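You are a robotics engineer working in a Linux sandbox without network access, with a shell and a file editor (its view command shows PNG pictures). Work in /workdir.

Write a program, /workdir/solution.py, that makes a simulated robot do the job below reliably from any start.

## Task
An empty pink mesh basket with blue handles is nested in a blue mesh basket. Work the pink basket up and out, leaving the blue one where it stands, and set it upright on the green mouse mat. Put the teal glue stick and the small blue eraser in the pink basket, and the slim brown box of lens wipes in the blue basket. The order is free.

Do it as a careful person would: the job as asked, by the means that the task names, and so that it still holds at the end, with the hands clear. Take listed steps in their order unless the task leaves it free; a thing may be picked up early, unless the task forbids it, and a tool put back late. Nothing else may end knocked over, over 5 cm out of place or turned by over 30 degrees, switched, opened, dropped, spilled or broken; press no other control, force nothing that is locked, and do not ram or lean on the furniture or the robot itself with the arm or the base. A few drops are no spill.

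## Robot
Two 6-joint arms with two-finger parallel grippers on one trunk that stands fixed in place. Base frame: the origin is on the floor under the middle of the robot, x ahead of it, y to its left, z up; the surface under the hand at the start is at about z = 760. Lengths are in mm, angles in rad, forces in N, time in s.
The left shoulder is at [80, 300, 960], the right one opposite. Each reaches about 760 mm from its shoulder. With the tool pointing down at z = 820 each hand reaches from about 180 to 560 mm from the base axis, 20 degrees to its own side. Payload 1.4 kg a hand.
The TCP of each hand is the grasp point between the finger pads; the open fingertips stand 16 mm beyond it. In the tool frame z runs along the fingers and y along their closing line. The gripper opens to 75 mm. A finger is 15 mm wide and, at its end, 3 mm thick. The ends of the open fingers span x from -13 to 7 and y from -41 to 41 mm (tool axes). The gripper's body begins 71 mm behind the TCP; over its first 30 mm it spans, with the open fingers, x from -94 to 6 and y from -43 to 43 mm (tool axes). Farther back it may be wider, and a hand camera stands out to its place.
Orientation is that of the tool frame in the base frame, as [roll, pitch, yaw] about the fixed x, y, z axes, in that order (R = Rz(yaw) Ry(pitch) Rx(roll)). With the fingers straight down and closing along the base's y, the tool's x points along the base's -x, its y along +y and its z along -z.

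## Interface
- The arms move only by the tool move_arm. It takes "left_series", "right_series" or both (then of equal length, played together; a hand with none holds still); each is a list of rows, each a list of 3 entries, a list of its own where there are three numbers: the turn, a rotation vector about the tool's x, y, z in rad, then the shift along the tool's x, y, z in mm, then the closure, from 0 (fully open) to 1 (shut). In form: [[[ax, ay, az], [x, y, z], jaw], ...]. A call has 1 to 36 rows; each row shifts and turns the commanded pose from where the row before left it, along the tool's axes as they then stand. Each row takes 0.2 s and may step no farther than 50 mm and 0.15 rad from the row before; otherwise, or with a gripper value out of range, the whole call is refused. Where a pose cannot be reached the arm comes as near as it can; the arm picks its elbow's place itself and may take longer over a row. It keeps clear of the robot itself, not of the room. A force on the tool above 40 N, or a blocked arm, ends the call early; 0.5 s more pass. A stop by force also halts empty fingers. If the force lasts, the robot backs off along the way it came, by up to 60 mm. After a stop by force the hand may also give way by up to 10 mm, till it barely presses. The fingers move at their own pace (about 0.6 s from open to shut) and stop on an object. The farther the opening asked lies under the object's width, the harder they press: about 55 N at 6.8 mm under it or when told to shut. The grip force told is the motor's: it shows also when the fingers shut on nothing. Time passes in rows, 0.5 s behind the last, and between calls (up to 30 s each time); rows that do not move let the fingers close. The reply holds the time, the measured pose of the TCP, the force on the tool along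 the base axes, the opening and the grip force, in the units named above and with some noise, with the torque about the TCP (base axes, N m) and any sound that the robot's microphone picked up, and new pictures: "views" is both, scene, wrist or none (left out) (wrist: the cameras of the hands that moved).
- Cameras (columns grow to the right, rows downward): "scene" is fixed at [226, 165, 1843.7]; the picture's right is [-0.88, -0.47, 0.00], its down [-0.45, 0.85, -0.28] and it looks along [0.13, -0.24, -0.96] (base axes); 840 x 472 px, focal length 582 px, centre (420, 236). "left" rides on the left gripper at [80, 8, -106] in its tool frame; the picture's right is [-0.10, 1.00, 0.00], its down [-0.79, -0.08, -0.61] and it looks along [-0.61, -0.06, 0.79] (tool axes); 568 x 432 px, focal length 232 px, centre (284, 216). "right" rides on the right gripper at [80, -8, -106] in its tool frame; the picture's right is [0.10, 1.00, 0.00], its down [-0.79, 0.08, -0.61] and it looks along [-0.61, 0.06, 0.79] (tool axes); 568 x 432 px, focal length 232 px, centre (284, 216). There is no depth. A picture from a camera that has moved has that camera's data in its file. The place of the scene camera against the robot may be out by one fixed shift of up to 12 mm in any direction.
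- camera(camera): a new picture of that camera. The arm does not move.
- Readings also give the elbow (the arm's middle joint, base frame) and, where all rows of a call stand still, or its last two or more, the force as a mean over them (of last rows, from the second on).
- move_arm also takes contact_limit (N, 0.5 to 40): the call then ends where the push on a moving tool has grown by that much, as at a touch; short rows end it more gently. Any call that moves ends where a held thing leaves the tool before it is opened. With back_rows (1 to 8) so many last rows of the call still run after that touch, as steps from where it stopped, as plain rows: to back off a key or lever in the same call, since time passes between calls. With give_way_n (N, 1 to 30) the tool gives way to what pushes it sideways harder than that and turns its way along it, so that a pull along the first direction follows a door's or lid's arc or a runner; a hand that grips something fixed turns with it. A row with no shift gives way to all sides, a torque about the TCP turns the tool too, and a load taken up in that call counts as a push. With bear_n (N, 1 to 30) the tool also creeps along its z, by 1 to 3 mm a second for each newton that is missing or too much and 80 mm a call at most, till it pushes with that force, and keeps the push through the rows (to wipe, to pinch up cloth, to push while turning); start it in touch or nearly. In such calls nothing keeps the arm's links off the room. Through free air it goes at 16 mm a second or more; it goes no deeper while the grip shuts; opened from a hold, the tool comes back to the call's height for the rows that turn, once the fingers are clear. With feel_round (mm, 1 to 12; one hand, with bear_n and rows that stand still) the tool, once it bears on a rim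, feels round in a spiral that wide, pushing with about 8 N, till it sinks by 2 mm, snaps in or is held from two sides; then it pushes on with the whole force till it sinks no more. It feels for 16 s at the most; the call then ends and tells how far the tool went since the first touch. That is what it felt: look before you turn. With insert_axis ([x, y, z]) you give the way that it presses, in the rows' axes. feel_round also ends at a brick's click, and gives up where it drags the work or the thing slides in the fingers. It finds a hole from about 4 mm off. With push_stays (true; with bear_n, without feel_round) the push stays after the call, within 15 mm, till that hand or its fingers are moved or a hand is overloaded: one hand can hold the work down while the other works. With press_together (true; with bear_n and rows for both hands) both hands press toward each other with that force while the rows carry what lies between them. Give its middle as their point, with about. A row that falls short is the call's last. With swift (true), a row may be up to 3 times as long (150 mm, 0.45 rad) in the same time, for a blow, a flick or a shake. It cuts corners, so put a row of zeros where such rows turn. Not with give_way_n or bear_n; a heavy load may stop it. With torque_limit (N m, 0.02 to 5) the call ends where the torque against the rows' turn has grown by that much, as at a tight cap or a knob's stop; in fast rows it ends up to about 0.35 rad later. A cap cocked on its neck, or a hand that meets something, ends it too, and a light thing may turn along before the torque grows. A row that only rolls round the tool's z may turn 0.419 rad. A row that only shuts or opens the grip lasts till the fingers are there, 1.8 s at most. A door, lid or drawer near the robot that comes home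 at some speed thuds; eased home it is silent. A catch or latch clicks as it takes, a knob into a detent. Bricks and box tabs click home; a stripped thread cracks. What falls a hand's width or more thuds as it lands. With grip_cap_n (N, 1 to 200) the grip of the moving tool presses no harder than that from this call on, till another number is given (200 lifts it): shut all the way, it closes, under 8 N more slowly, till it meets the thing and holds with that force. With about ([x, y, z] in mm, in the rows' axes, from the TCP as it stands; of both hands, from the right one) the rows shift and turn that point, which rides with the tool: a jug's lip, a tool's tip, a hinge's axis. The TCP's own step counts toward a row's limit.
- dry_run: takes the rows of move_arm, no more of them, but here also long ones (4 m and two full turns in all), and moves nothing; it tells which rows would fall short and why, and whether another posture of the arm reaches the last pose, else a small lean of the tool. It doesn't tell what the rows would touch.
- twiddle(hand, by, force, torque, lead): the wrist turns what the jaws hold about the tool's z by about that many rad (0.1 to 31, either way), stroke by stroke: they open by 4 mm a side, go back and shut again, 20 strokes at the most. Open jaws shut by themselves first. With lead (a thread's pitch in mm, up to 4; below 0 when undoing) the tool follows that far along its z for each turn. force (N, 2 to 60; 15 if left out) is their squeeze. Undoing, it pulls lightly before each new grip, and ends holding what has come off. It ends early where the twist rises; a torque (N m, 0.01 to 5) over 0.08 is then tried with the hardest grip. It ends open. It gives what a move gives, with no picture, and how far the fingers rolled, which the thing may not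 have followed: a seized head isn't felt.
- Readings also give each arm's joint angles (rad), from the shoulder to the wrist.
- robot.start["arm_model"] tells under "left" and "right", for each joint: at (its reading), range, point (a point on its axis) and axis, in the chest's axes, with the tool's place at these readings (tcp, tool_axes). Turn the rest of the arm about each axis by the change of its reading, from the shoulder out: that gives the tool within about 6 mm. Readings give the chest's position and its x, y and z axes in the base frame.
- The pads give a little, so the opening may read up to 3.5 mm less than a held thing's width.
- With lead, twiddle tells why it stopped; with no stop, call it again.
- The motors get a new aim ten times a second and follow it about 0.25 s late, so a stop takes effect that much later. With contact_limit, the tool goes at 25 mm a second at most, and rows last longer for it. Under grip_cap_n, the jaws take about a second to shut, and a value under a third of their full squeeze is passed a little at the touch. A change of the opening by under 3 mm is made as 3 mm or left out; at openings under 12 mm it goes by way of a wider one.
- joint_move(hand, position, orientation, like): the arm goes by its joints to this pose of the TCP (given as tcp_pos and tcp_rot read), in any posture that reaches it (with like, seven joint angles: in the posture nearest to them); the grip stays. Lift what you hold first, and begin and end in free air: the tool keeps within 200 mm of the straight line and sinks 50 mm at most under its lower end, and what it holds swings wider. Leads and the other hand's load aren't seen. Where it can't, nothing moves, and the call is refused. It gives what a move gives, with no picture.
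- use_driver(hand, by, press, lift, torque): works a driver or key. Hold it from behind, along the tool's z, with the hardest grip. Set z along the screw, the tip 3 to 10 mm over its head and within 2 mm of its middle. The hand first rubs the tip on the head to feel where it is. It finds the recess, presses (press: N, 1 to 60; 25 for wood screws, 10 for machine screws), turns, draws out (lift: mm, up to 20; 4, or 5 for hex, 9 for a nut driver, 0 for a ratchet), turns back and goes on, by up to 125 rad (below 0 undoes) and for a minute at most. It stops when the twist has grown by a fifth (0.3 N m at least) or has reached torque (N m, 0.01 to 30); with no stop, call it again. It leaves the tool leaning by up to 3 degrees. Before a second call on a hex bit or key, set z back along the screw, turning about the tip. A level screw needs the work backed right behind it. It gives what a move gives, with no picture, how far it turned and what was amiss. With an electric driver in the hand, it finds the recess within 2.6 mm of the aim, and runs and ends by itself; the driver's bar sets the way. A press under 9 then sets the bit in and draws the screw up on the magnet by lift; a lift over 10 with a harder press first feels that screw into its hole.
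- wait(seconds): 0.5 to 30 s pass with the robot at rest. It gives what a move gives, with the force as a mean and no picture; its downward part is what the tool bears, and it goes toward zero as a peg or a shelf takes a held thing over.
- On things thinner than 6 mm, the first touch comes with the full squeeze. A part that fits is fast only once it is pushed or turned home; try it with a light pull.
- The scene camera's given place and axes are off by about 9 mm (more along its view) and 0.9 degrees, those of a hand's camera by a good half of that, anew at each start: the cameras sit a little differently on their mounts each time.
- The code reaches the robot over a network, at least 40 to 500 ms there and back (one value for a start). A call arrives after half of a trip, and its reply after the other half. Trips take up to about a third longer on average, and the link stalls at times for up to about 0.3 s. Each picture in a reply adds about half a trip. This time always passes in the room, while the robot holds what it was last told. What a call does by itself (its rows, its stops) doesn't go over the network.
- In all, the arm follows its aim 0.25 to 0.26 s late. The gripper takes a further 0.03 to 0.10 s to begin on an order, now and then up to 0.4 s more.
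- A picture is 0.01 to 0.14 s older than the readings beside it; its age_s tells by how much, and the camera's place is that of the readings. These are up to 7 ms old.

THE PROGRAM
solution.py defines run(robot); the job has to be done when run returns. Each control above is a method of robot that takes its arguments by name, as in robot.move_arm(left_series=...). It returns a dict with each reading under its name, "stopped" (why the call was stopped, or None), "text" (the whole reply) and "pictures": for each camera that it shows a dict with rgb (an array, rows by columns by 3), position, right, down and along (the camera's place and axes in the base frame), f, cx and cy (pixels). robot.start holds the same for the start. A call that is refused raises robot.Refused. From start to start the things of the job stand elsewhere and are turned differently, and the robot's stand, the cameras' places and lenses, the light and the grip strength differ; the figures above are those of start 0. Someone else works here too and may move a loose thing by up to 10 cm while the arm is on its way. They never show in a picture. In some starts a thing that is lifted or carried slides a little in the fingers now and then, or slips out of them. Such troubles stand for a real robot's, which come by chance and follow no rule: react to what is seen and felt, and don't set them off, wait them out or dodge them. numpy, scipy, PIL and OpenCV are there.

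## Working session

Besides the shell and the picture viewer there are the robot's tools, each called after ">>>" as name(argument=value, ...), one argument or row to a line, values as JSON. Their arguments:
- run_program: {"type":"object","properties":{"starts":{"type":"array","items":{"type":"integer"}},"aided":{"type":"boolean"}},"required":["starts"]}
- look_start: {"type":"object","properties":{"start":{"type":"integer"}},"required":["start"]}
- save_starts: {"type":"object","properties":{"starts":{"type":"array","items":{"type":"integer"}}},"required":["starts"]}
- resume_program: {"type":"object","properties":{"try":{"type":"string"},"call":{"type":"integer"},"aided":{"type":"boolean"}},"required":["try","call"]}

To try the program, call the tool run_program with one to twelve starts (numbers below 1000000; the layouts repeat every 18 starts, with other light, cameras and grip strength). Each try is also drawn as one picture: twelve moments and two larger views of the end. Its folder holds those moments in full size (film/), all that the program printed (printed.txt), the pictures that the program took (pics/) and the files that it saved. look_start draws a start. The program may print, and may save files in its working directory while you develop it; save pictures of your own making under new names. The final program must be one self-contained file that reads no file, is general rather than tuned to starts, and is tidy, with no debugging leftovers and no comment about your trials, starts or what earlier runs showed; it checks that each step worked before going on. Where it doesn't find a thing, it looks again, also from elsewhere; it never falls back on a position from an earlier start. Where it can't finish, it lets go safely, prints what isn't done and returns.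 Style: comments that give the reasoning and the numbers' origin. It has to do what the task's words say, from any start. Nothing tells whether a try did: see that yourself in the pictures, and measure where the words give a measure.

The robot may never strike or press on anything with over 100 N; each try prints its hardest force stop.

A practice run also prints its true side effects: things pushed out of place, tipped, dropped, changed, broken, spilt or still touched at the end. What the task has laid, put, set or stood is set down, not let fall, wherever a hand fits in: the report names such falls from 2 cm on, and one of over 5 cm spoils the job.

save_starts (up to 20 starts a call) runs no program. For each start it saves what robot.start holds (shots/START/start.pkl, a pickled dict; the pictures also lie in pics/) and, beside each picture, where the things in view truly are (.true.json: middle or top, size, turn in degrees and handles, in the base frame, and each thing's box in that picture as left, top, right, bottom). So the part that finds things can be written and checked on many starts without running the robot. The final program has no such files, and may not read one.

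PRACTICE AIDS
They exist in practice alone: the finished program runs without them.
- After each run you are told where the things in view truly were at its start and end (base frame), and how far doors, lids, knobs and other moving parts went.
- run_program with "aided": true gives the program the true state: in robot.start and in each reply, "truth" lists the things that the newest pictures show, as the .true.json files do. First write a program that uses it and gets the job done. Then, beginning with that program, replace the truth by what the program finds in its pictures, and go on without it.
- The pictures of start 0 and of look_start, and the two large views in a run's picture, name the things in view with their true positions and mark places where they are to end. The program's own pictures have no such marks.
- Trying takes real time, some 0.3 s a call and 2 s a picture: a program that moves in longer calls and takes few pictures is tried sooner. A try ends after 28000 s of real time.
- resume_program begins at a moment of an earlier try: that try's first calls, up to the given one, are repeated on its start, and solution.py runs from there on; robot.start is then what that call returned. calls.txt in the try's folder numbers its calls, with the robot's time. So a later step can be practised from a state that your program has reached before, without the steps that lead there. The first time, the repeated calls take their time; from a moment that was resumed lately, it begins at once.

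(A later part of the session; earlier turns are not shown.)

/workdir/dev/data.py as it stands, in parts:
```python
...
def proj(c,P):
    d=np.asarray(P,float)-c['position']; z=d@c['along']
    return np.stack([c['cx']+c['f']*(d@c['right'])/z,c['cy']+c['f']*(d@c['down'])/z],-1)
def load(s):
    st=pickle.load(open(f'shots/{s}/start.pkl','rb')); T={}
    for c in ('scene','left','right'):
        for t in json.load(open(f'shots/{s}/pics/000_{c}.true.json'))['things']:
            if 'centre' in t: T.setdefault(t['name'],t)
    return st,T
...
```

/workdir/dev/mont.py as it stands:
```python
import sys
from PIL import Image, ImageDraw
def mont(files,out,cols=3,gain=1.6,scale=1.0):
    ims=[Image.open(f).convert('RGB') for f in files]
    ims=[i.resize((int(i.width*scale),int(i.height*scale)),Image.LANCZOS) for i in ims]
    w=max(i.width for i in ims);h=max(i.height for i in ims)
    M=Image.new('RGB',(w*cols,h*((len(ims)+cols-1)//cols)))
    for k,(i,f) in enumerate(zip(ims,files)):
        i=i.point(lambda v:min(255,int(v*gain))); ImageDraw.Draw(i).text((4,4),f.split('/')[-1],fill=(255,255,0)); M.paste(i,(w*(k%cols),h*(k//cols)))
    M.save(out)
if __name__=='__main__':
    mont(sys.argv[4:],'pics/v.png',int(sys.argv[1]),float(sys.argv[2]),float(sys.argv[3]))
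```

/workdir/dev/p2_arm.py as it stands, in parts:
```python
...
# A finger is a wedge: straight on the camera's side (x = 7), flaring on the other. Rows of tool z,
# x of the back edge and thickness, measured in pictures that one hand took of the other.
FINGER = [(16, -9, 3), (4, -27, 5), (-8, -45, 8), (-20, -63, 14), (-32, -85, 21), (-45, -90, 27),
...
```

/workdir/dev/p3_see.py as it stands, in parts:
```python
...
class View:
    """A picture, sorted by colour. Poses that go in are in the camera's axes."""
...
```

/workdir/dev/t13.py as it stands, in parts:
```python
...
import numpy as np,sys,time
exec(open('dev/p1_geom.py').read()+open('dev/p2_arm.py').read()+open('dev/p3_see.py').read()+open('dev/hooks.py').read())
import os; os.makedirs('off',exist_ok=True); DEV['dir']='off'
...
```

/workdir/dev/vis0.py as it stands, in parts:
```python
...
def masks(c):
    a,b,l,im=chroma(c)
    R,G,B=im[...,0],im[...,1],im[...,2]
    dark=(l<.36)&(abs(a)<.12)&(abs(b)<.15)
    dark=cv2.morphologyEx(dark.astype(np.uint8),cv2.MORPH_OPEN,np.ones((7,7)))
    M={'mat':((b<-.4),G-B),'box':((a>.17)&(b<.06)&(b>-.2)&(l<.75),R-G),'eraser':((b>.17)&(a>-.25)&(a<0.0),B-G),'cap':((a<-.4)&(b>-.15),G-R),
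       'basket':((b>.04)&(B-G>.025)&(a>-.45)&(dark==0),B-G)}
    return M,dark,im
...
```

```bash
cd /workdir && cat off/dev.txt | cut -c1-330 | head -160
```

```text
== 0
  V1 scene: green  q1.06/0.7 [ 570.1 -281.5] err[30.1 -1.5 -1. ]-0d; nested q0.95/1.0 [518.1  -0.3] err[28.1 -0.3  0.5]-0d; box of q0.90/0.7 [537.4 225.1] err[32.4  0.1  0.5]0d; eraser q0.83/1.0 [ 400.  -192.9] err[29.  -0.9  0. ]-1d; glue s q0.79/1.0 [ 419.1 -314.1] err[27.1 -0.1  0.5]  
  V2 left: nested q0.48/0.7 [496.1  -2.1] err[ 6.1 -2.1  0.5]0d; box of q0.79/0.6 [508.2 223.7] err[ 3.2 -1.3  0.5]1d  slack [1.5 0.6 0.6]
  V3 right: green  q0.97/0.6 [ 540.3 -282.2] err[ 0.3 -2.2 -1. ]0d; nested q0.63/0.7 [489.8  -1.3] err[-0.2 -1.3  0.5]-0d; eraser q0.91/1.0 [ 371.1 -194.2] err[ 0.1 -2.2  0. ]-0d; glue s q0.55/1.0 NO  slack [ 1.  -0.6  1.5]
== 1
  V4 scene: green  q0.84/1.0 [ 581.7 -186.2] err[-8.3 -6.2 -1. ]-0d; nested q0.76/0.9 [532.   95.4] err[-8.  -4.6  0.5]-0d; box of q0.54/1.0 NO; eraser q0.69/1.0 [ 420.9 -315. ] err[-13.1 -12.    0. ]2d; glue s q0.84/1.0 [ 427.8 -146.9] err[-28.2 -42.9 -36. ] MISSING ['box of lens wipes'] 
  V5 left: nested q0.74/0.6 [536.3  96.8] err[-3.7 -3.2  0.5]-1d  slack [-0.6 -0.1  0.2]
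  V6 right: green  q0.96/0.7 [ 592.3 -178.2] err[ 2.3  1.8 -1. ]0d; nested q0.46/0.6 NO; eraser q0.88/1.0 [ 435.9 -303.1] err[ 1.9 -0.1  0. ]1d  slack [-0.8  0.3  1.3]
== 2
  V7 scene: green  q0.95/0.9 [ 489.  -174.6] err[-1.   5.4 -1. ]0d; nested q0.98/1.0 [437.8 106.1] err[-2.2  6.1  0.5]0d; box of q0.92/0.7 [390.2 383.2] err[-1.8  4.2 10. ]0d; eraser q0.88/1.0 [340.7 -75.4] err[-1.3  5.6  0. ]0d; glue s q0.53/1.0 NO MISSING ['glue stick'] 
      fit nested baskets q 0.46 maha 33.0 [ 5.4  6.9 -0. ] [-5.1  3.4 -5.1] [-6.1 -7.2] 2.0
  V8 left: nested q0.46/0.5 NO; box of q0.86/1.0 [394.2 386.6] err[ 2.2  7.6 10. ]-0d  slack [-0.7 -0.5 -1.5]
  V9 right: green  q0.98/0.9 [ 491.3 -177.3] err[ 1.3  2.7 -1. ]1d; nested q0.52/0.4 [443.1 106.6] err[3.1 6.6 0.5]0d; eraser q0.79/0.6 [342.5 -76.8] err[0.5 4.2 0. ]2d  slack [0.1 1.  0.4]
== 3
  V10 scene: green  q1.04/0.9 [ 537.7 -173.6] err[-2.3  6.4 -1. ]0d; nested q0.95/1.0 [486.6 105.8] err[-3.4  5.8  0.5]0d; box of q0.88/1.0 [458.  427.2] err[-5.   9.2  0.5]0d; eraser q0.86/1.0 [ 405.7 -186.6] err[-1.3  5.4  5.5]0d; glue s q0.44/1.0 NO MISSING ['glue stick'] 
  V11 left: nested q0.36/0.5 NO; box of q0.88/0.9 [457.8 419. ] err[-5.2  1.   0.5]0d  slack [0.  0.3 1.4]
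  V12 right: green  q0.97/0.8 [ 539.7 -180.3] err[-0.3 -0.3 -1. ]0d; nested q0.44/0.5 NO; eraser q0.57/1.0 NO  slack [-0.3 -0.2  0.8]
== 4
  V13 scene: green  q0.91/0.8 [ 569.8 -273.9] err[29.8  6.1 -1. ]0d; nested q0.94/1.0 [517.8   8.4] err[27.8  8.4  0.5]0d; box of q0.88/1.0 [548.2 217.2] err[29.2 10.2  0.5]0d; eraser q0.78/1.0 [ 392.7 -358.1] err[28.7  3.9  0. ]-0d; glue s q0.72/1.0 [ 426.6 -193.7] err[27.6  6.3  0.5]  
  V14 left: nested q0.28/0.9 NO; box of q0.47/0.6 NO  slack [0. 0. 0.]
  V15 right: green  q0.47/0.7 NO; nested q0.40/0.7 NO; eraser q0.72/1.0 [ 388.2 -356.3] err[24.2  5.7  0. ]-0d; glue s q0.90/1.0 [ 422.  -191.3] err[23.   8.7  0.5]  slack [ 4.2 -0.1  1.7]
== 5
  V16 scene: green  q0.98/0.8 [ 520.6 -209.7] err[ 30.6 -29.7  -1. ]0d; nested q0.82/1.0 [468.1  75.2] err[ 28.1 -24.8   0.5]-0d; box of q0.80/0.3 [508.6 271.8] err[ 30.6 -25.2   0.5]-0d; eraser q0.88/1.0 [ 357.7 -155.9] err[ 29.7 -28.9   0. ]0d; glue s q0.79/1.0 [464.4 -60.9] err[ 28.4 -26.9   0.5]  
  V17 left: nested q0.28/0.8 NO; box of q0.38/0.9 NO  slack [0. 0. 0.]
  V18 right: green  q0.57/0.8 NO; nested q0.24/0.3 NO; eraser q0.24/1.0 NO; glue s q0.22/0.9 NO  slack [0. 0. 0.]
== 6
  V19 scene: green  q0.90/0.9 [ 545.1 -235.8] err[ 5.1 -5.8 -1. ]0d; nested q0.90/1.0 [495.3  46.1] err[ 5.3 -3.9  0.5]-0d; box of q0.89/1.0 [369.7 128.3] err[ 4.7 -3.7  0.5]0d; eraser q0.80/1.0 [ 403.8 -363.5] err[ 5.8 -9.5  0. ]1d; glue s q0.74/1.0 [ 378.8 -171.7] err[ 4.8 -5.7  0.5]  
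  V20 left: nested q0.61/0.6 [489.7  47.1] err[-0.3 -2.9  0.5]0d; box of q0.84/1.0 [364.4 126.7] err[-0.6 -5.3  0.5]0d  slack [0.4 0.1 0.3]
  V21 right: green  q0.98/0.9 [ 543.  -233.1] err[ 3.  -3.1 -1. ]1d; nested q0.44/0.6 NO; eraser q0.89/1.0 [ 402.3 -360.4] err[ 4.3 -6.4  0. ]1d; glue s q0.86/1.0 [ 375.1 -168.9] err[ 1.1 -2.9  0.5]  slack [ 0.1 -0.8  1.6]
== 7
  V22 scene: green  q0.92/0.7 [ 496.4 -311.9] err[  6.4 -31.9  -1. ]-1d; nested q0.88/1.0 [448.1 -28.2] ; box of q0.81/1.0 [488.9 142.6] err[ 11.9 -28.4   0.5]-1d; eraser q0.84/1.0 [ 314.5 -321.8] err[  5.5 -31.8   0. ]-1d; glue s q0.72/1.0 [ 354.6 -177.6] err[  6.6 -28.6   0.5]  
  V23 left: nested q0.23/0.6 NO; box of q0.77/0.7 [481.8 146.4] err[  4.8 -24.6   0.5]-0d  slack [ 0.5 -0.4  0.5]
  V24 right: green  q0.78/0.8 [ 485.6 -297.5] err[ -4.4 -17.5  -1. ]-0d; nested q0.45/0.5 NO; eraser q0.96/0.6 [ 303.5 -306. ] err[ -5.5 -16.    0. ]-0d; glue s q0.93/0.7 [ 343.7 -164.7] err[ -4.3 -15.7   0.5]  slack [-0.4 -3.5  1.4]
== 8
  V25 scene: green  q0.97/1.0 [ 494.7 -161. ] err[ 4.7 19.  -1. ]-0d; nested q0.94/1.0 [445.1 117.1] err[ 5.1 17.1  0.5]-0d; box of q0.91/1.0 [378.1 435. ] err[ 6.1 20.   0.5]-0d; eraser q0.79/1.0 [ 313.6 -156.8] err[ 4.6 17.2  0. ]0d; glue s q0.47/1.0 NO MISSING ['glue stick'] 
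      fit nested baskets q 0.51 maha 31.1 [0.4 9.5 3.4] [-3.6  3.2 -4.5] [-26.3 -11.6] 1.0
  V26 left: nested q0.51/0.5 NO; box of q0.86/1.0 [374.1 431.1] err[ 2.1 16.1  0.5]-0d  slack [0.1 0.7 0.2]
  V27 right: green  q0.98/0.9 [ 492.3 -173.3] err[ 2.3  6.7 -1. ]0d; nested q0.64/0.4 [442.3 108.6] err[2.3 8.6 0.5]-0d; eraser q0.91/0.9 [ 310.3 -168.1] err[1.3 5.9 0. ]1d  slack [0.1 1.4 1.1]
== 9
  V28 scene: green  q0.99/0.8 [ 485.9 -215.7] err[-4.1 14.3 -1. ]-0d; nested q0.88/1.0 [437.7  64.9] err[-2.3 14.9  0.5]-1d; box of q0.89/1.0 [442.  227.8] err[-0.  18.8  0.5]-0d; eraser q0.84/1.0 [327.4 -90.4] err[-3.6 14.6  0. ]-0d; glue s q0.73/1.0 [427.8 -59.9] err[-3.2 14.1  0.5]  
  V29 left: nested q0.71/0.7 [435.9  58.7] err[-4.1  8.7  0.5]-0d; box of q0.85/0.9 [439.6 216.5] err[-2.4  7.5  0.5]1d  slack [0.1 3.  0.1]
  V30 right: green  q0.98/0.9 [ 488.4 -225.2] err[-1.6  4.8 -1. ]0d; nested q0.51/0.4 [437.8  57.6] err[-2.2  7.6  0.5]-0d; eraser q0.92/0.8 [ 328.8 -100.1] err[-2.2  4.9  0. ]0d; glue s q0.89/0.9 [428.9 -68.3] err[-2.1  5.7  0.5]  slack [-0.4  1.2  1. ]
== 10
  V31 scene: green  q0.93/0.8 [ 552.2 -161.3] err[12.2 18.7 -1. ]-0d; nested q0.95/1.0 [503.  117.7] err[13.  17.7  0.5]-0d; box of q0.91/0.9 [397.  346.1] err[15.  20.1  0.5]0d; eraser q0.86/1.0 [ 394.7 -252.7] err[12.7 19.3  0. ]0d; glue s q0.56/1.0 NO MISSING ['glue stick'] 
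  V32 left: nested q0.40/0.7 NO; box of q0.85/1.0 [389.2 340.9] err[ 7.2 14.9  0.5]1d  slack [0.4 2.  0.2]
  V33 right: green  q0.97/0.8 [ 544.3 -171.6] err[ 4.3  8.4 -1. ]-0d; nested q0.49/0.5 [494.7 110.5] err[ 4.7 10.5  0.5]0d; eraser q0.81/1.0 [ 386.4 -262.2] err[4.4 9.8 0. ]-0d  slack [1.1 1.9 1.5]
== 11
  V34 scene: green  q0.71/0.8 [ 558.  -196.5] err[18.  33.5 -1. ]2d; nested q0.95/1.0 [497.9  80. ] err[ 7.9 30.   0.5]2d; box of q1.00/0.6 [511.2 218.9] err[-1.8 15.9 10. ]2d; eraser q0.85/1.0 [ 398.6 -223.9] err[19.6 29.1  0. ]2d; glue s q0.49/1.0 NO MISSING ['glue stick'] 
      fit box of lens wipes q 0.71 maha 79.2 [ 3.  -1.5  3.2] [ 2.6 -2.4 -0.6] [ 0.8 20.1] -1.4
  V35 left: nested q0.56/0.5 [505.3  67.9] err[15.3 17.9  0.5]2d; box of q0.71/0.6 [510.  226.2] err[-3.  23.2 10. ]4d  slack [-0.3  1.9  1.9]
  V36 right: green  q0.49/0.9 NO; nested q0.27/0.6 NO; eraser q0.27/1.0 NO  slack [0. 0. 0.]
== 12
  V37 scene: green  q0.88/0.9 [ 560.1 -234. ] err[20.1 -4.  -1. ]0d; nested q0.89/1.0 [508.2  47.6] err[18.2 -2.4  0.5]0d; box of q0.84/1.0 [433.3 244.9] err[19.3 -2.1  0.5]1d; eraser q0.85/1.0 [ 390.9 -182.2] err[19.9 -5.2  0. ]1d; glue s q0.76/1.0 [447.  -69.4] err[19.  -3.4  0.5]  
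  V38 left: nested q0.21/0.6 NO; box of q0.94/0.9 [426.7 241.3] err[12.7 -5.7  0.5]1d  slack [0.6 0.5 1.1]
  V39 right: green  q0.98/0.9 [ 546.7 -235.4] err[ 6.7 -5.4 -1. ]-0d; nested q0.45/0.5 NO; eraser q0.84/1.0 [ 377.6 -181.8] err[ 6.6 -4.8  0. ]0d; glue s q0.88/0.8 [435.4 -69.4] err[ 7.4 -3.4  0.5]  slack [ 1.1 -1.   0.9]
== 13
  V40 scene: green  q0.94/0.8 [ 545.4 -203.4] err[ 5.4 26.6 -1. ]-0d; nested q0.95/1.0 [495.1  77.3] err[ 5.1 27.3  0.5]-0d; box of q0.85/1.0 [522.6 329.5] err[ 7.6 33.5  0.5]-0d; eraser q0.88/1.0 [ 393.6 -167. ] err[ 4.6 27.   0. ]0d; glue s q0.55/1.0 NO MISSING ['glue stick'] 
  V41 left: nested q0.47/0.6 NO; box of q0.87/0.9 [515.6 315.4] err[ 0.6 19.4  0.5]0d  slack [0.2 1.  0.6]
  V42 right: green  q1.01/0.8 [ 540.4 -224.3] err[ 0.4  5.7 -1. ]-0d; nested q0.64/0.6 [489.7  58.9] err[-0.3  8.9  0.5]0d; eraser q0.79/1.0 [ 389.2 -187.5] err[0.2 6.5 0. ]0d  slack [0.2 1.2 0.9]
== 14
  V43 scene: green  q0.85/0.8 [ 481.4 -235.5] err[-8.6 -5.5 -1. ]-0d; nested q0.86/1.0 [433.4  47.5] err[-6.6 -2.5  0.5]-0d; box of q0.89/0.9 [397.9 333.7] err[-3.1 -1.3  0.5]-0d; eraser q0.86/1.0 [ 296.1 -138.4] err[-7.9 -3.4  0. ]-0d; glue s q0.58/1.0 NO MISSING ['glue stick'] 
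  V44 left: nested q0.62/0.7 [433.9  47.3] err[-6.1 -2.7  0.5]-1d; box of q0.83/1.0 [398.1 331.7] err[-2.9 -3.3  0.5]0d  slack [0.2 0.3 0.2]
  V45 right: green  q0.91/0.9 [ 487.6 -234.9] err[-2.4 -4.9 -1. ]0d; nested q0.51/0.5 [436.4  48.3] err[-3.6 -1.7  0.5]0d; eraser q0.87/0.6 [ 300.7 -138.7] err[-3.3 -3.7  0. ]0d  slack [-0.3 -0.5  1.5]
== 15
      fit green mouse mat q 0.71 maha 112.0 [-5.3 -0.2 25.3] [-0.4 -6.3 -0.2] [168.9  13.7] -0.5
  V46 scene: green  q1.02/0.7 [ 616.9 -216.9] err[26.9 13.1 -1. ]-0d; nested q0.91/1.0 [567.4  65.5] err[27.4 15.5  0.5]-1d; box of q0.85/1.0 [501.6 254.2] err[29.6 19.2  0.5]-0d; eraser q0.84/1.0 [ 455.9 -228.5] err[23.9 14.5  5.5]-0d; glue s q0.74/1.0 [473.7 -31.1] err[25.7 14.9  0.5]  
  V47 left: nested q0.31/0.6 NO; box of q0.60/0.9 NO  slack [0. 0. 0.]
  V48 right: green  q0.75/0.6 [ 599.3 -228.2] err[ 9.3  1.8 -1. ]-2d; nested q0.46/0.5 [558.6  57.3] err[18.6  7.3  0.5]-1d; eraser q0.79/0.8 [ 441.3 -232.9] err[ 9.3 10.1  5.5]-1d; glue s q0.86/0.9 [462.2 -40.3] err[14.2  5.7  0.5]  slack [1.7 1.7 1.3]
== 16
  V49 scene: green  q0.99/0.9 [ 539.2 -185. ] err[-0.8 -5.  -1. ]0d; nested q0.95/1.0 [486.4  94.4] err[-3.6 -5.6  0.5]0d; box of q0.84/0.6 [462.6 228.7] err[  0.6 -25.3   0.5]1d; eraser q0.82/1.0 [ 398.8 -129.8] err[-0.2 -6.8  0. ]0d; glue s q0.65/1.0 [353.9  52.1] err[-1.1 -6.9  0.5]  
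      fit box of lens wipes q 0.75 maha 65.6 [ 2.1 -7.6 -2.9] [ 0.6 -0.9  0.5] [-0.  12.5] -0.1
  V50 left: nested q0.70/0.5 [487.9  95.1] err[-2.1 -4.9  0.5]0d; box of q0.80/0.9 [462. 249.] err[ 0.  -5.   0.5]-0d  slack [-0.3 -0.7  0.4]
  V51 right: green  q0.97/0.8 [ 539.  -184.3] err[-1.  -4.3 -1. ]0d; nested q0.59/0.5 [488.   96.5] err[-2.  -3.5  0.5]-0d; eraser q0.86/1.0 [ 398.2 -127.9] err[-0.8 -4.9  0. ]0d  slack [ 0.3 -1.1  1.2]
== 17
      fit green mouse mat q 0.64 maha 117.6 [-5.1  0.2 26.7] [-0.6 -6.4 -0.1] [167.9  -1.1] -0.3
  V52 scene: green  q0.80/0.8 [ 536.5 -289. ] err[-3.5 -9.  -1. ]-1d; nested q0.94/1.0 [492.9  -5. ] err[ 2.9 -5.   0.5]-1d; box of q0.91/1.0 [451.9 256.8] err[8.9 1.8 0.5]-2d; eraser q0.88/1.0 [ 407.6 -295. ] err[-3.4 -8.   0. ]-1d; glue s q0.77/1.0 [ 415.6 -214. ] err[-2.4 -7.   0.5]  
  V53 left: nested q0.30/0.6 NO; box of q0.67/1.0 [447. 255.] err[4.  0.  0.5]-1d  slack [1.  0.4 0.8]
  V54 right: green  q0.97/0.6 [ 536.6 -286.5] err[-3.4 -6.5 -1. ]-1d; nested q0.55/0.6 [490.6  -1.9] err[ 0.6 -1.9  0.5]-1d; eraser q0.78/1.0 [ 408.4 -291.4] err[-2.6 -4.4  0. ]-1d; glue s q0.84/1.0 [ 415.7 -211.7] err[-2.3 -4.7  0.5]  slack [-0.4 -1.2  1.1]
== 18
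  V55 scene: green  q0.97/0.6 [ 558.  -293.1] err[ 18.  -13.1  -1. ]1d; nested q0.97/1.0 [502.  -11.2] err[ 12.  -11.2   0.5]1d; box of q0.91/0.8 [512.6 217.4] err[ 7.6 -7.6 10. ]1d; eraser q0.83/1.0 [ 386.8 -206.7] err[ 15.8 -14.7   0. ]0d; glue s q0.59/0.9 NO MISSING ['glue stick'] 
  V56 left: nested q0.58/0.6 [474.7 -12.4] err[-15.3 -12.4   0.5]1d; box of q0.69/0.6 [478.7 214.9] err[-26.3 -10.1  10. ]1d  slack [ 0.8 -0.2 -0.7]
  V57 right: green  q0.67/0.7 [ 536.1 -284.8] err[-3.9 -4.8 -1. ]1d; nested q0.59/0.6 [478.5  -5.7] err[-11.5  -5.7   0.5]1d; eraser q0.85/1.0 [ 365.2 -202.5] err[ -5.8 -10.5   0. ]1d  slack [-0.4 -1.8  1. ]
== 19
  V58 scene: green  q0.97/1.0 [ 579.2 -186.3] err[-10.8  -6.3  -1. ]-0d; nested q0.91/1.0 [531.1  94.3] err[-8.9 -5.7  0.5]-1d; box of q0.54/0.7 NO; eraser q0.58/0.8 NO; glue s q0.70/1.0 [ 445.  -109.6] err[-11.   -5.6   0.5] MISSING ['box of lens wipes', 'eraser'] 
  V59 left: nested q0.74/0.6 [537.7  97. ] err[-2.3 -3.   0.5]-1d  slack [-0.3 -0.3  0.2]
  V60 right: green  q0.98/0.7 [ 590.7 -180.6] err[ 0.7 -0.6 -1. ]0d; nested q0.42/0.5 NO; glue s q0.93/1.0 [ 456.3 -104.3] err[ 0.3 -0.3  0.5]  slack [-0.4 -0.3  0.7]
== 20
  V61 scene: green  q0.99/1.0 [ 495.2 -176.1] err[ 5.2  3.9 -1. ]-0d; nested q0.94/1.0 [446.9 104.1] err[6.9 4.1 0.5]-1d; box of q0.94/0.8 [409.4 382.2] err[17.4  3.2 10. ]-1d; eraser q0.82/1.0 [348. -77.] err[6. 4. 0.]-0d; glue s q0.65/1.0 [323.7  16.7] err[5.7 4.7 0.5]  
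NO TIPS
  V62 left: nested q0.55/0.6 [442.7  92.3] err[ 2.7 -7.7  0.5]-1d; box of q0.85/0.9 [403.5 369.8] err[11.5 -9.2 10. ]-1d  slack [ 0.6  1.3 -0.3]
  V63 right: green  q0.98/0.9 [ 491.8 -185.3] err[ 1.8 -5.3 -1. ]0d; nested q0.58/0.5 [443.5  96.1] err[ 3.5 -3.9  0.5]-1d; eraser q0.79/0.6 [343.5 -85.9] err[ 1.5 -4.9  0. ]1d  slack [-0.  -1.1  0. ]
== 21
  V64 scene: green  q0.97/1.0 [ 558.5 -175.8] err[18.5  4.2 -1. ]-0d; nested q0.97/1.0 [507.8 105.3] err[17.8  5.3  0.5]-1d; box of q0.89/1.0 [485.  424.9] err[22.   6.9  0.5]-0d; eraser q0.82/1.0 [ 425.  -185.2] err[18.   6.8  5.5]-2d; glue s q0.68/1.0 [402.7 -21.4] err[16.7  5.6  0.5]  
  V65 left: nested q0.21/0.6 NO; box of q0.86/0.9 [469.6 426.8] err[6.6 8.8 0.5]0d  slack [2.  1.5 1.2]
  V66 right: green  q0.97/0.8 [ 545.8 -175.7] err[ 5.8  4.3 -1. ]-0d; nested q0.46/0.6 NO; eraser q0.58/1.0 NO  slack [0.5 0.8 0.9]
== 22
  V67 scene: green  q0.99/0.8 [ 536.4 -282.4] err[-3.6 -2.4 -1. ]-0d; nested q0.97/1.0 [487.5  -0.3] err[-2.5 -0.3  0.5]-0d; box of q0.92/1.0 [517.8 208.1] err[-1.2  1.1  0.5]-0d; eraser q0.81/1.0 [ 358.9 -367.3] err[-5.1 -5.3  0. ]-1d; glue s q0.74/1.0 [ 395.1 -202.5] err[-3.9 -2.5  0.5]  
  V68 left: nested q0.57/0.7 [487.3  -2.8] err[-2.7 -2.8  0.5]-0d; box of q0.79/0.6 [516.6 205.9] err[-2.4 -1.1  0.5]-0d  slack [0.  0.6 0.8]
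  V69 right: green  q0.99/0.7 [ 538.9 -284.3] err[-1.1 -4.3 -1. ]0d; nested q0.60/0.6 [488.4  -0. ] err[-1.6 -0.   0.5]-0d; eraser q0.86/1.0 [ 362.5 -366.9] err[-1.5 -4.9  0. ]-1d; glue s q0.85/1.0 [ 397.8 -203.5] err[-1.2 -3.5  0.5]  slack [ 0.2 -0.6  1.4]
== 23
  V70 scene: green  q0.72/1.0 [ 524.8 -183.9] err[34.8 -3.9 -1. ]-1d; nested q0.95/0.9 [475.  99.] err[35.  -1.   0.5]-0d; box of q0.94/0.6 [517.4 297.3] err[39.4  0.3  0.5]-0d; eraser q0.82/1.0 [ 362.3 -128. ] err[34.3 -1.   0. ]-1d; glue s q0.73/1.0 [470.3 -35.8] err[34.3 -1.8  0.5]  
  V71 left: nested q0.19/0.7 NO; box of q0.15/1.0 NO  slack [0. 0. 0.]
  V72 right: green  q0.57/0.8 NO; nested q0.08/0.4 NO; eraser q0.60/1.0 NO; glue s q0.27/1.0 NO  slack [0. 0. 0.]
== 24
  V73 scene: green  q0.95/0.8 [ 550.2 -235.4] err[10.2 -5.4 -1. ]-0d; nested q0.87/1.0 [501.8  46.3] err[11.8 -3.7  0.5]-0d; box of q0.88/1.0 [377.2 129. ] err[12.2 -3.   0.5]-0d; eraser q0.83/1.0 [ 408.  -361.3] err[10.  -7.3  0. ]-0d; glue s q0.62/1.0 [ 385.2 -171. ] err[11.2 -5.   0.5]  
  V74 left: nested q0.63/0.5 [496.9  49. ] err[ 6.9 -1.   0.5]0d; box of q0.90/1.0 [371.  129.2] err[ 6.  -2.8  0.5]0d  slack [ 0.9 -0.2  0.2]
  V75 right: green  q0.98/0.8 [ 546.5 -232.7] err[ 6.5 -2.7 -1. ]0d; nested q0.46/0.5 [495.5  49.8] err[ 5.5 -0.2  0.5]0d; eraser q0.92/1.0 [ 405.2 -358.2] err[ 7.2 -4.2  0. ]0d; glue s q0.87/1.0 [ 380.7 -168. ] err[ 6.7 -2.   0.5]  slack [ 1.1 -0.6  0.9]
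== 25
  V76 scene: green  q0.98/0.8 [ 484.4 -281.2] err[-5.6 -1.2 -1. ]-0d; nested q0.93/1.0 [436.3   0.6] ; box of q0.86/1.0 [476.2 171.3] err[-0.8  0.3  0.5]-1d; eraser q0.78/1.0 [ 302.3 -293.3] err[-6.7 -3.3  0. ]-2d; glue s q0.76/1.0 [ 342.5 -149.4] err[-5.5 -0.4  0.5]  
  V77 left: nested q0.54/0.6 [427.1  -1.7] ; box of q0.73/0.7 [467.1 170.1] err[-9.9 -0.9  0.5]0d  slack [ 0.6  0.2 -0.3]
  V78 right: green  q0.98/0.8 [ 484.4 -280.1] err[-5.6 -0.1 -1. ]0d; nested q0.44/0.6 NO; eraser q0.96/0.7 [ 303.  -292.5] err[-6.  -2.5  0. ]0d; glue s q0.90/0.7 [ 340.7 -149.6] err[-7.3 -0.6  0.5]  slack [-0.7 -0.6  1.5]
== 26
  V79 scene: green  q0.98/1.0 [ 511.6 -179. ] err[21.6  1.  -1. ]-1d; nested q0.98/1.0 [464.2 104.3] err[24.2  4.3  0.5]-1d; eraser q0.85/1.0 [ 328.5 -170.7] err[19.5  3.3  0. ]-1d; glue s q0.50/1.0 NO MISSING ['box of lens wipes', 'glue stick'] 
  V80 left: nested q0.18/0.5 NO  slack [0. 0. 0.]
  V81 right: green  q0.54/0.9 NO; nested q0.50/0.4 [460.8 102.2] err[20.8  2.2  0.5]-1d; eraser q0.84/1.0 [ 323.5 -173.2] err[14.5  0.8  0. ]-1d  slack [0.2 0.1 2.2]
== 27
  V82 scene: green  q0.98/0.8 [ 484.1 -235.1] err[-5.9 -5.1 -1. ]-0d; nested q0.89/1.0 [435.7  47.8] err[-4.3 -2.2  0.5]-0d; box of q0.90/0.9 [438.7 208. ] err[-3.3 -1.   0.5]0d; eraser q0.87/1.0 [ 325.7 -108.6] err[-5.3 -3.6  0. ]-0d; glue s q0.65/1.0 [426.6 -77.8] err[-4.4 -3.8  0.5]  
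  V83 left: nested q0.66/0.6 [434.7  47.8] err[-5.3 -2.2  0.5]-0d; box of q0.86/0.9 [438.  207.2] err[-4.  -1.8  0.5]1d  slack [0.1 0.2 0.1]
  V84 right: green  q0.98/0.9 [ 488.4 -234.6] err[-1.6 -4.6 -1. ]0d; nested q0.45/0.4 [436.9  49.1] err[-3.1 -0.9  0.5]0d; eraser q0.87/1.0 [ 329.  -108.9] err[-2.  -3.9  0. ]0d; glue s q0.89/1.0 [428.9 -76.8] err[-2.1 -2.8  0.5]  slack [-0.2 -0.6  1.5]
== 28
  V85 scene: green  q0.96/0.8 [ 554.3 -176.6] err[14.3  3.4 -1. ]1d; nested q0.95/1.0 [499.7 105.6] err[9.7 5.6 0.5]1d; box of q0.94/0.8 [389.8 331.7] err[7.8 5.7 0.5]1d; eraser q0.89/0.9 [ 396.3 -271. ] err[14.3  1.   0. ]1d; glue s q0.66/1.0 [362.8  22.5] err[10.8  4.5  0.5]  
  V86 left: nested q0.45/0.6 NO; box of q0.94/1.0 [387.8 329.3] err[5.8 3.3 0.5]1d  slack [0.5 0.3 0.5]
  V87 right: green  q0.97/0.8 [ 546.  -181.3] err[ 6.  -1.3 -1. ]0d; nested q0.61/0.5 [495.5 103.7] err[5.5 3.7 0.5]0d; eraser q0.83/1.0 [ 387.8 -272.9] err[ 5.8 -0.9  0. ]0d  slack [ 1.4 -0.2  1.9]
== 29
  V88 scene: green  q0.89/0.7 [ 562.1 -245.4] err[ 22.1 -15.4  -1. ]1d; nested q0.91/1.0 [507.5  38.5] err[ 17.5 -11.5   0.5]1d; box of q0.98/0.7 [522.8 175.8] err[  9.8 -27.2  10. ]0d; eraser q0.88/1.0 [ 400.2 -269.6] err[ 21.2 -16.6   0. ]0d; glue s q0.62/1.0 [ 404.9 -205.8] err[ 20.9 -14.8   0.5]  
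  V89 left: nested q0.45/0.5 NO; box of q0.60/0.7 [517.3 179.6] err[  4.3 -23.4  10. ]0d  slack [ 0.6 -1.6  1.2]
  V90 right: green  q0.62/0.7 [ 552.4 -238. ] err[12.4 -8.  -1. ]0d; nested q0.60/0.6 [500.1  44.5] err[10.1 -5.5  0.5]1d; eraser q0.88/1.0 [ 391.7 -260.3] err[12.7 -7.3  0. ]0d; glue s q0.91/1.0 [ 396.4 -197.2] err[12.4 -6.2  0.5]  slack [ 2.1 -1.7  1.4]
== 30
      fit green mouse mat q 0.63 maha 152.7 [-4.7 -0.2 37.6] [-1.  -7.1 -0.1] [176.1   5.3] -0.3
  V91 scene: green  q0.94/0.7 [ 540. -229.] err[ 0.  1. -1.]-1d; nested q0.94/1.0 [494.   53.6] err[4.  3.6 0.5]-1d; box of q0.81/1.0 [417.2 253. ] err[ 3.2  6.  10. ]-0d; eraser q0.87/1.0 [ 371. -175.] err[0. 2. 0.]0d; glue s q0.53/1.0 NO MISSING ['glue stick'] 
  V92 left: nested q0.67/0.6 [490.4  52.1] err[0.4 2.1 0.5]-0d; box of q0.55/0.9 NO  slack [0.4 0.2 0.5]
  V93 right: green  q0.98/0.9 [ 540.1 -231.5] err[ 0.1 -1.5 -1. ]-0d; nested q0.45/0.6 [491.6  52.5] err[1.6 2.5 0.5]-0d; eraser q0.87/1.0 [ 371.4 -177.8] err[ 0.4 -0.8  0. ]0d  slack [-0.1 -0.   0.8]
== 31
  V94 scene: green  q0.97/0.7 [ 557.7 -222.5] err[17.7  7.5 -1. ]-1d; nested q0.85/1.0 [510.7  60.1] err[20.7 10.1  0.5]-1d; box of q0.75/0.8 [542.3 308.4] err[27.3 12.4  0.5]-0d; eraser q0.85/1.0 [ 406.5 -183.7] err[17.5 10.3  0. ]-1d; glue s q0.68/1.0 [380.6 -49.4] err[17.6 11.6  0.5]  
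  V95 left: nested q0.34/0.6 NO; box of q0.35/1.0 NO  slack [0. 0. 0.]
  V96 right: green  q0.99/0.7 [ 547.  -228.6] err[ 7.   1.4 -1. ]-2d; nested q0.63/0.6 [504.4  55.8] err[14.4  5.8  0.5]-1d; eraser q0.81/1.0 [ 396.7 -187.7] err[7.7 6.3 0. ]-1d  slack [1.2 1.1 1.3]
== 32
  V97 scene: green  q0.93/0.7 [ 505.5 -205.4] err[15.5 24.6 -1. ]-0d; nested q0.86/1.0 [456.2  76.8] err[16.2 26.8  0.5]-0d; box of q0.92/0.9 [422.  365.8] err[21.  30.8  0.5]0d; eraser q0.83/1.0 [ 319.3 -108.9] err[15.3 26.1  0. ]-0d; glue s q0.67/1.0 [ 378.6 -148.5] err[14.6 25.5  0.5]  
  V98 left: nested q0.33/0.8 NO; box of q0.70/1.0 [415.9 362.4] err[14.9 27.4  0.5]0d  slack [1.1 1.3 2.2]
  V99 right: green  q0.67/0.8 [ 502.8 -213.1] err[12.8 16.9 -1. ]-0d; nested q0.62/0.5 [454.7  71.8] err[14.7 21.8  0.5]-0d; eraser q0.91/0.9 [ 315.3 -115.6] err[11.3 19.4  0. ]-0d; glue s q0.89/1.0 [ 376.  -154.8] err[12.  19.2  0.5]  slack [2.8 4.3 1.6]
== 33
  V100 scene: green  q1.01/0.7 [ 582.7 -219.9] err[-7.3 10.1 -1. ]-1d; nested q0.88/1.0 [536.5  61.3] err[-3.5 11.3  0.5]-1d; box of q0.89/1.0 [471.4 250.2] err[-0.6 15.2  0.5]-1d; eraser q0.82/1.0 [ 424.9 -232.1] err[-7.1 10.9  0. ]-1d; glue s q0.52/1.0 NO MISSING ['glue stick'] 
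  V101 left: nested q0.36/0.6 NO; box of q0.84/0.9 [474.  247.5] err[ 2.  12.5  0.5]-1d  slack [-0.5  1.5  0.9]
  V102 right: green  q0.92/0.6 [ 585.3 -223.2] err[-4.7  6.8 -1. ]-1d; nested q0.44/0.7 NO; eraser q0.90/0.9 [ 427.4 -235.3] err[-4.6  7.7  0. ]-0d  slack [-1.   1.6  0.9]
== 34
  V103 scene: green  q0.99/0.9 [ 537.  -179.8] err[-3.   0.2 -1. ]-1d; nested q0.97/1.0 [489.  102.7] err[-1.   2.7  0.5]-0d; box of q0.94/0.6 [467.7 233.3] err[  5.7 -20.7   0.5]-0d; eraser q0.85/1.0 [ 395.7 -122. ] err[-3.3  1.   0. ]-1d; glue s q0.70/1.0 [353.6  62.2] err[-1.4  3.2  0.5]  
  V104 left: nested q0.47/0.6 NO; box of q0.91/0.9 [465.2 241.7] err[  3.2 -12.3   0.5]-0d  slack [ 0.3 -1.   0.3]
  V105 right: green  q0.97/0.8 [ 537.1 -175.6] err[-2.9  4.4 -1. ]0d; nested q0.48/0.5 [488.2 108. ] err[-1.8  8.   0.5]-0d; eraser q0.86/1.0 [ 395.9 -118.6] err[-3.1  4.4  0. ]-0d  slack [-0.3  0.8  1.2]
== 35
  V106 scene: green  q0.74/0.7 [ 546.  -281.3] err[ 6.  -1.3 -1. ]-1d; nested q0.96/1.0 [498.4  -0.7] err[ 8.4 -0.7  0.5]-1d; box of q0.96/0.9 [457.7 257.9] err[14.7  2.9  0.5]-1d; eraser q0.74/1.0 [ 416.4 -286.4] err[5.4 0.6 0. ]-2d; glue s q0.57/1.0 NO MISSING ['glue stick'] 
  V107 left: nested q0.41/0.7 NO; box of q0.72/1.0 [446.8 256.3] err[3.8 1.3 0.5]-0d  slack [0.5 0.5 1.4]
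  V108 right: green  q0.83/0.7 [ 539.  -281.5] err[-1.  -1.5 -1. ]-1d; nested q0.61/0.7 [490.9   0. ] err[0.9 0.  0.5]-0d; eraser q0.78/1.0 [ 410.8 -287. ] err[-0.2 -0.   0. ]-1d  slack [-0.1 -0.3  1. ]
```

View /workdir/start0/pics/000_scene.png

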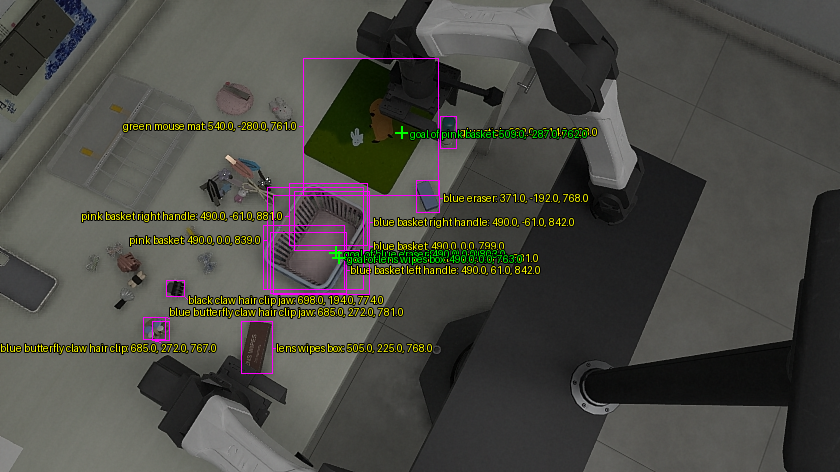

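```bash
cd /workdir && cat > dev/t14.py <<'EOF'
from data import *
exec(open('dev/p1_geom.py').read()+open('dev/p2_arm.py').read()+open('dev/p3_see.py').read()+open('dev/hooks.py').read())
tiles=[]
for s in [0,2,3,8,10,11,13,14,18,26,30,33,35,1,19,24]:
    st,T=load(s); c=st['pictures']['scene']; v=View(c)
    u=proj(c,np.array(T['glue stick']['centre'])+[0,0,25]).astype(int)
    sl=np.s_[max(0,u[1]-35):u[1]+35,u[0]-35:u[0]+35]
    im=np.clip(v.rgb*170,0,255).astype(np.uint8)[sl]; m=v.masks['teal'][sl]
    im=cv2.resize(im,None,fx=4,fy=4,interpolation=cv2.INTER_NEAREST); m=cv2.resize(m,None,fx=4,fy=4,interpolation=cv2.INTER_NEAREST)
    cv2.drawContours(im,cv2.findContours(m,cv2.RETR_EXTERNAL,cv2.CHAIN_APPROX_NONE)[0],-1,(255,0,0),1)
    t=np.zeros((280,280,3),np.uint8); t[:im.shape[0],:im.shape[1]]=im; cv2.putText(t,str(s),(5,20),0,.6,(255,255,0)); tiles.append(t)
cv2.imwrite('pics/v.png',np.vstack([np.hstack(tiles[i:i+4]) for i in range(0,16,4)])[...,::-1])
EOF
python3 dev/t14.py; cp pics/v.png pics/v1.png; python3 dev/mont.py 3 1 1 off/v002.jpg off/v003.jpg off/v006.jpg off/v008.jpg off/v012.jpg off/v021.jpg off/v084.jpg off/v078.jpg off/v060.jpg
```

```text
(no output)
```

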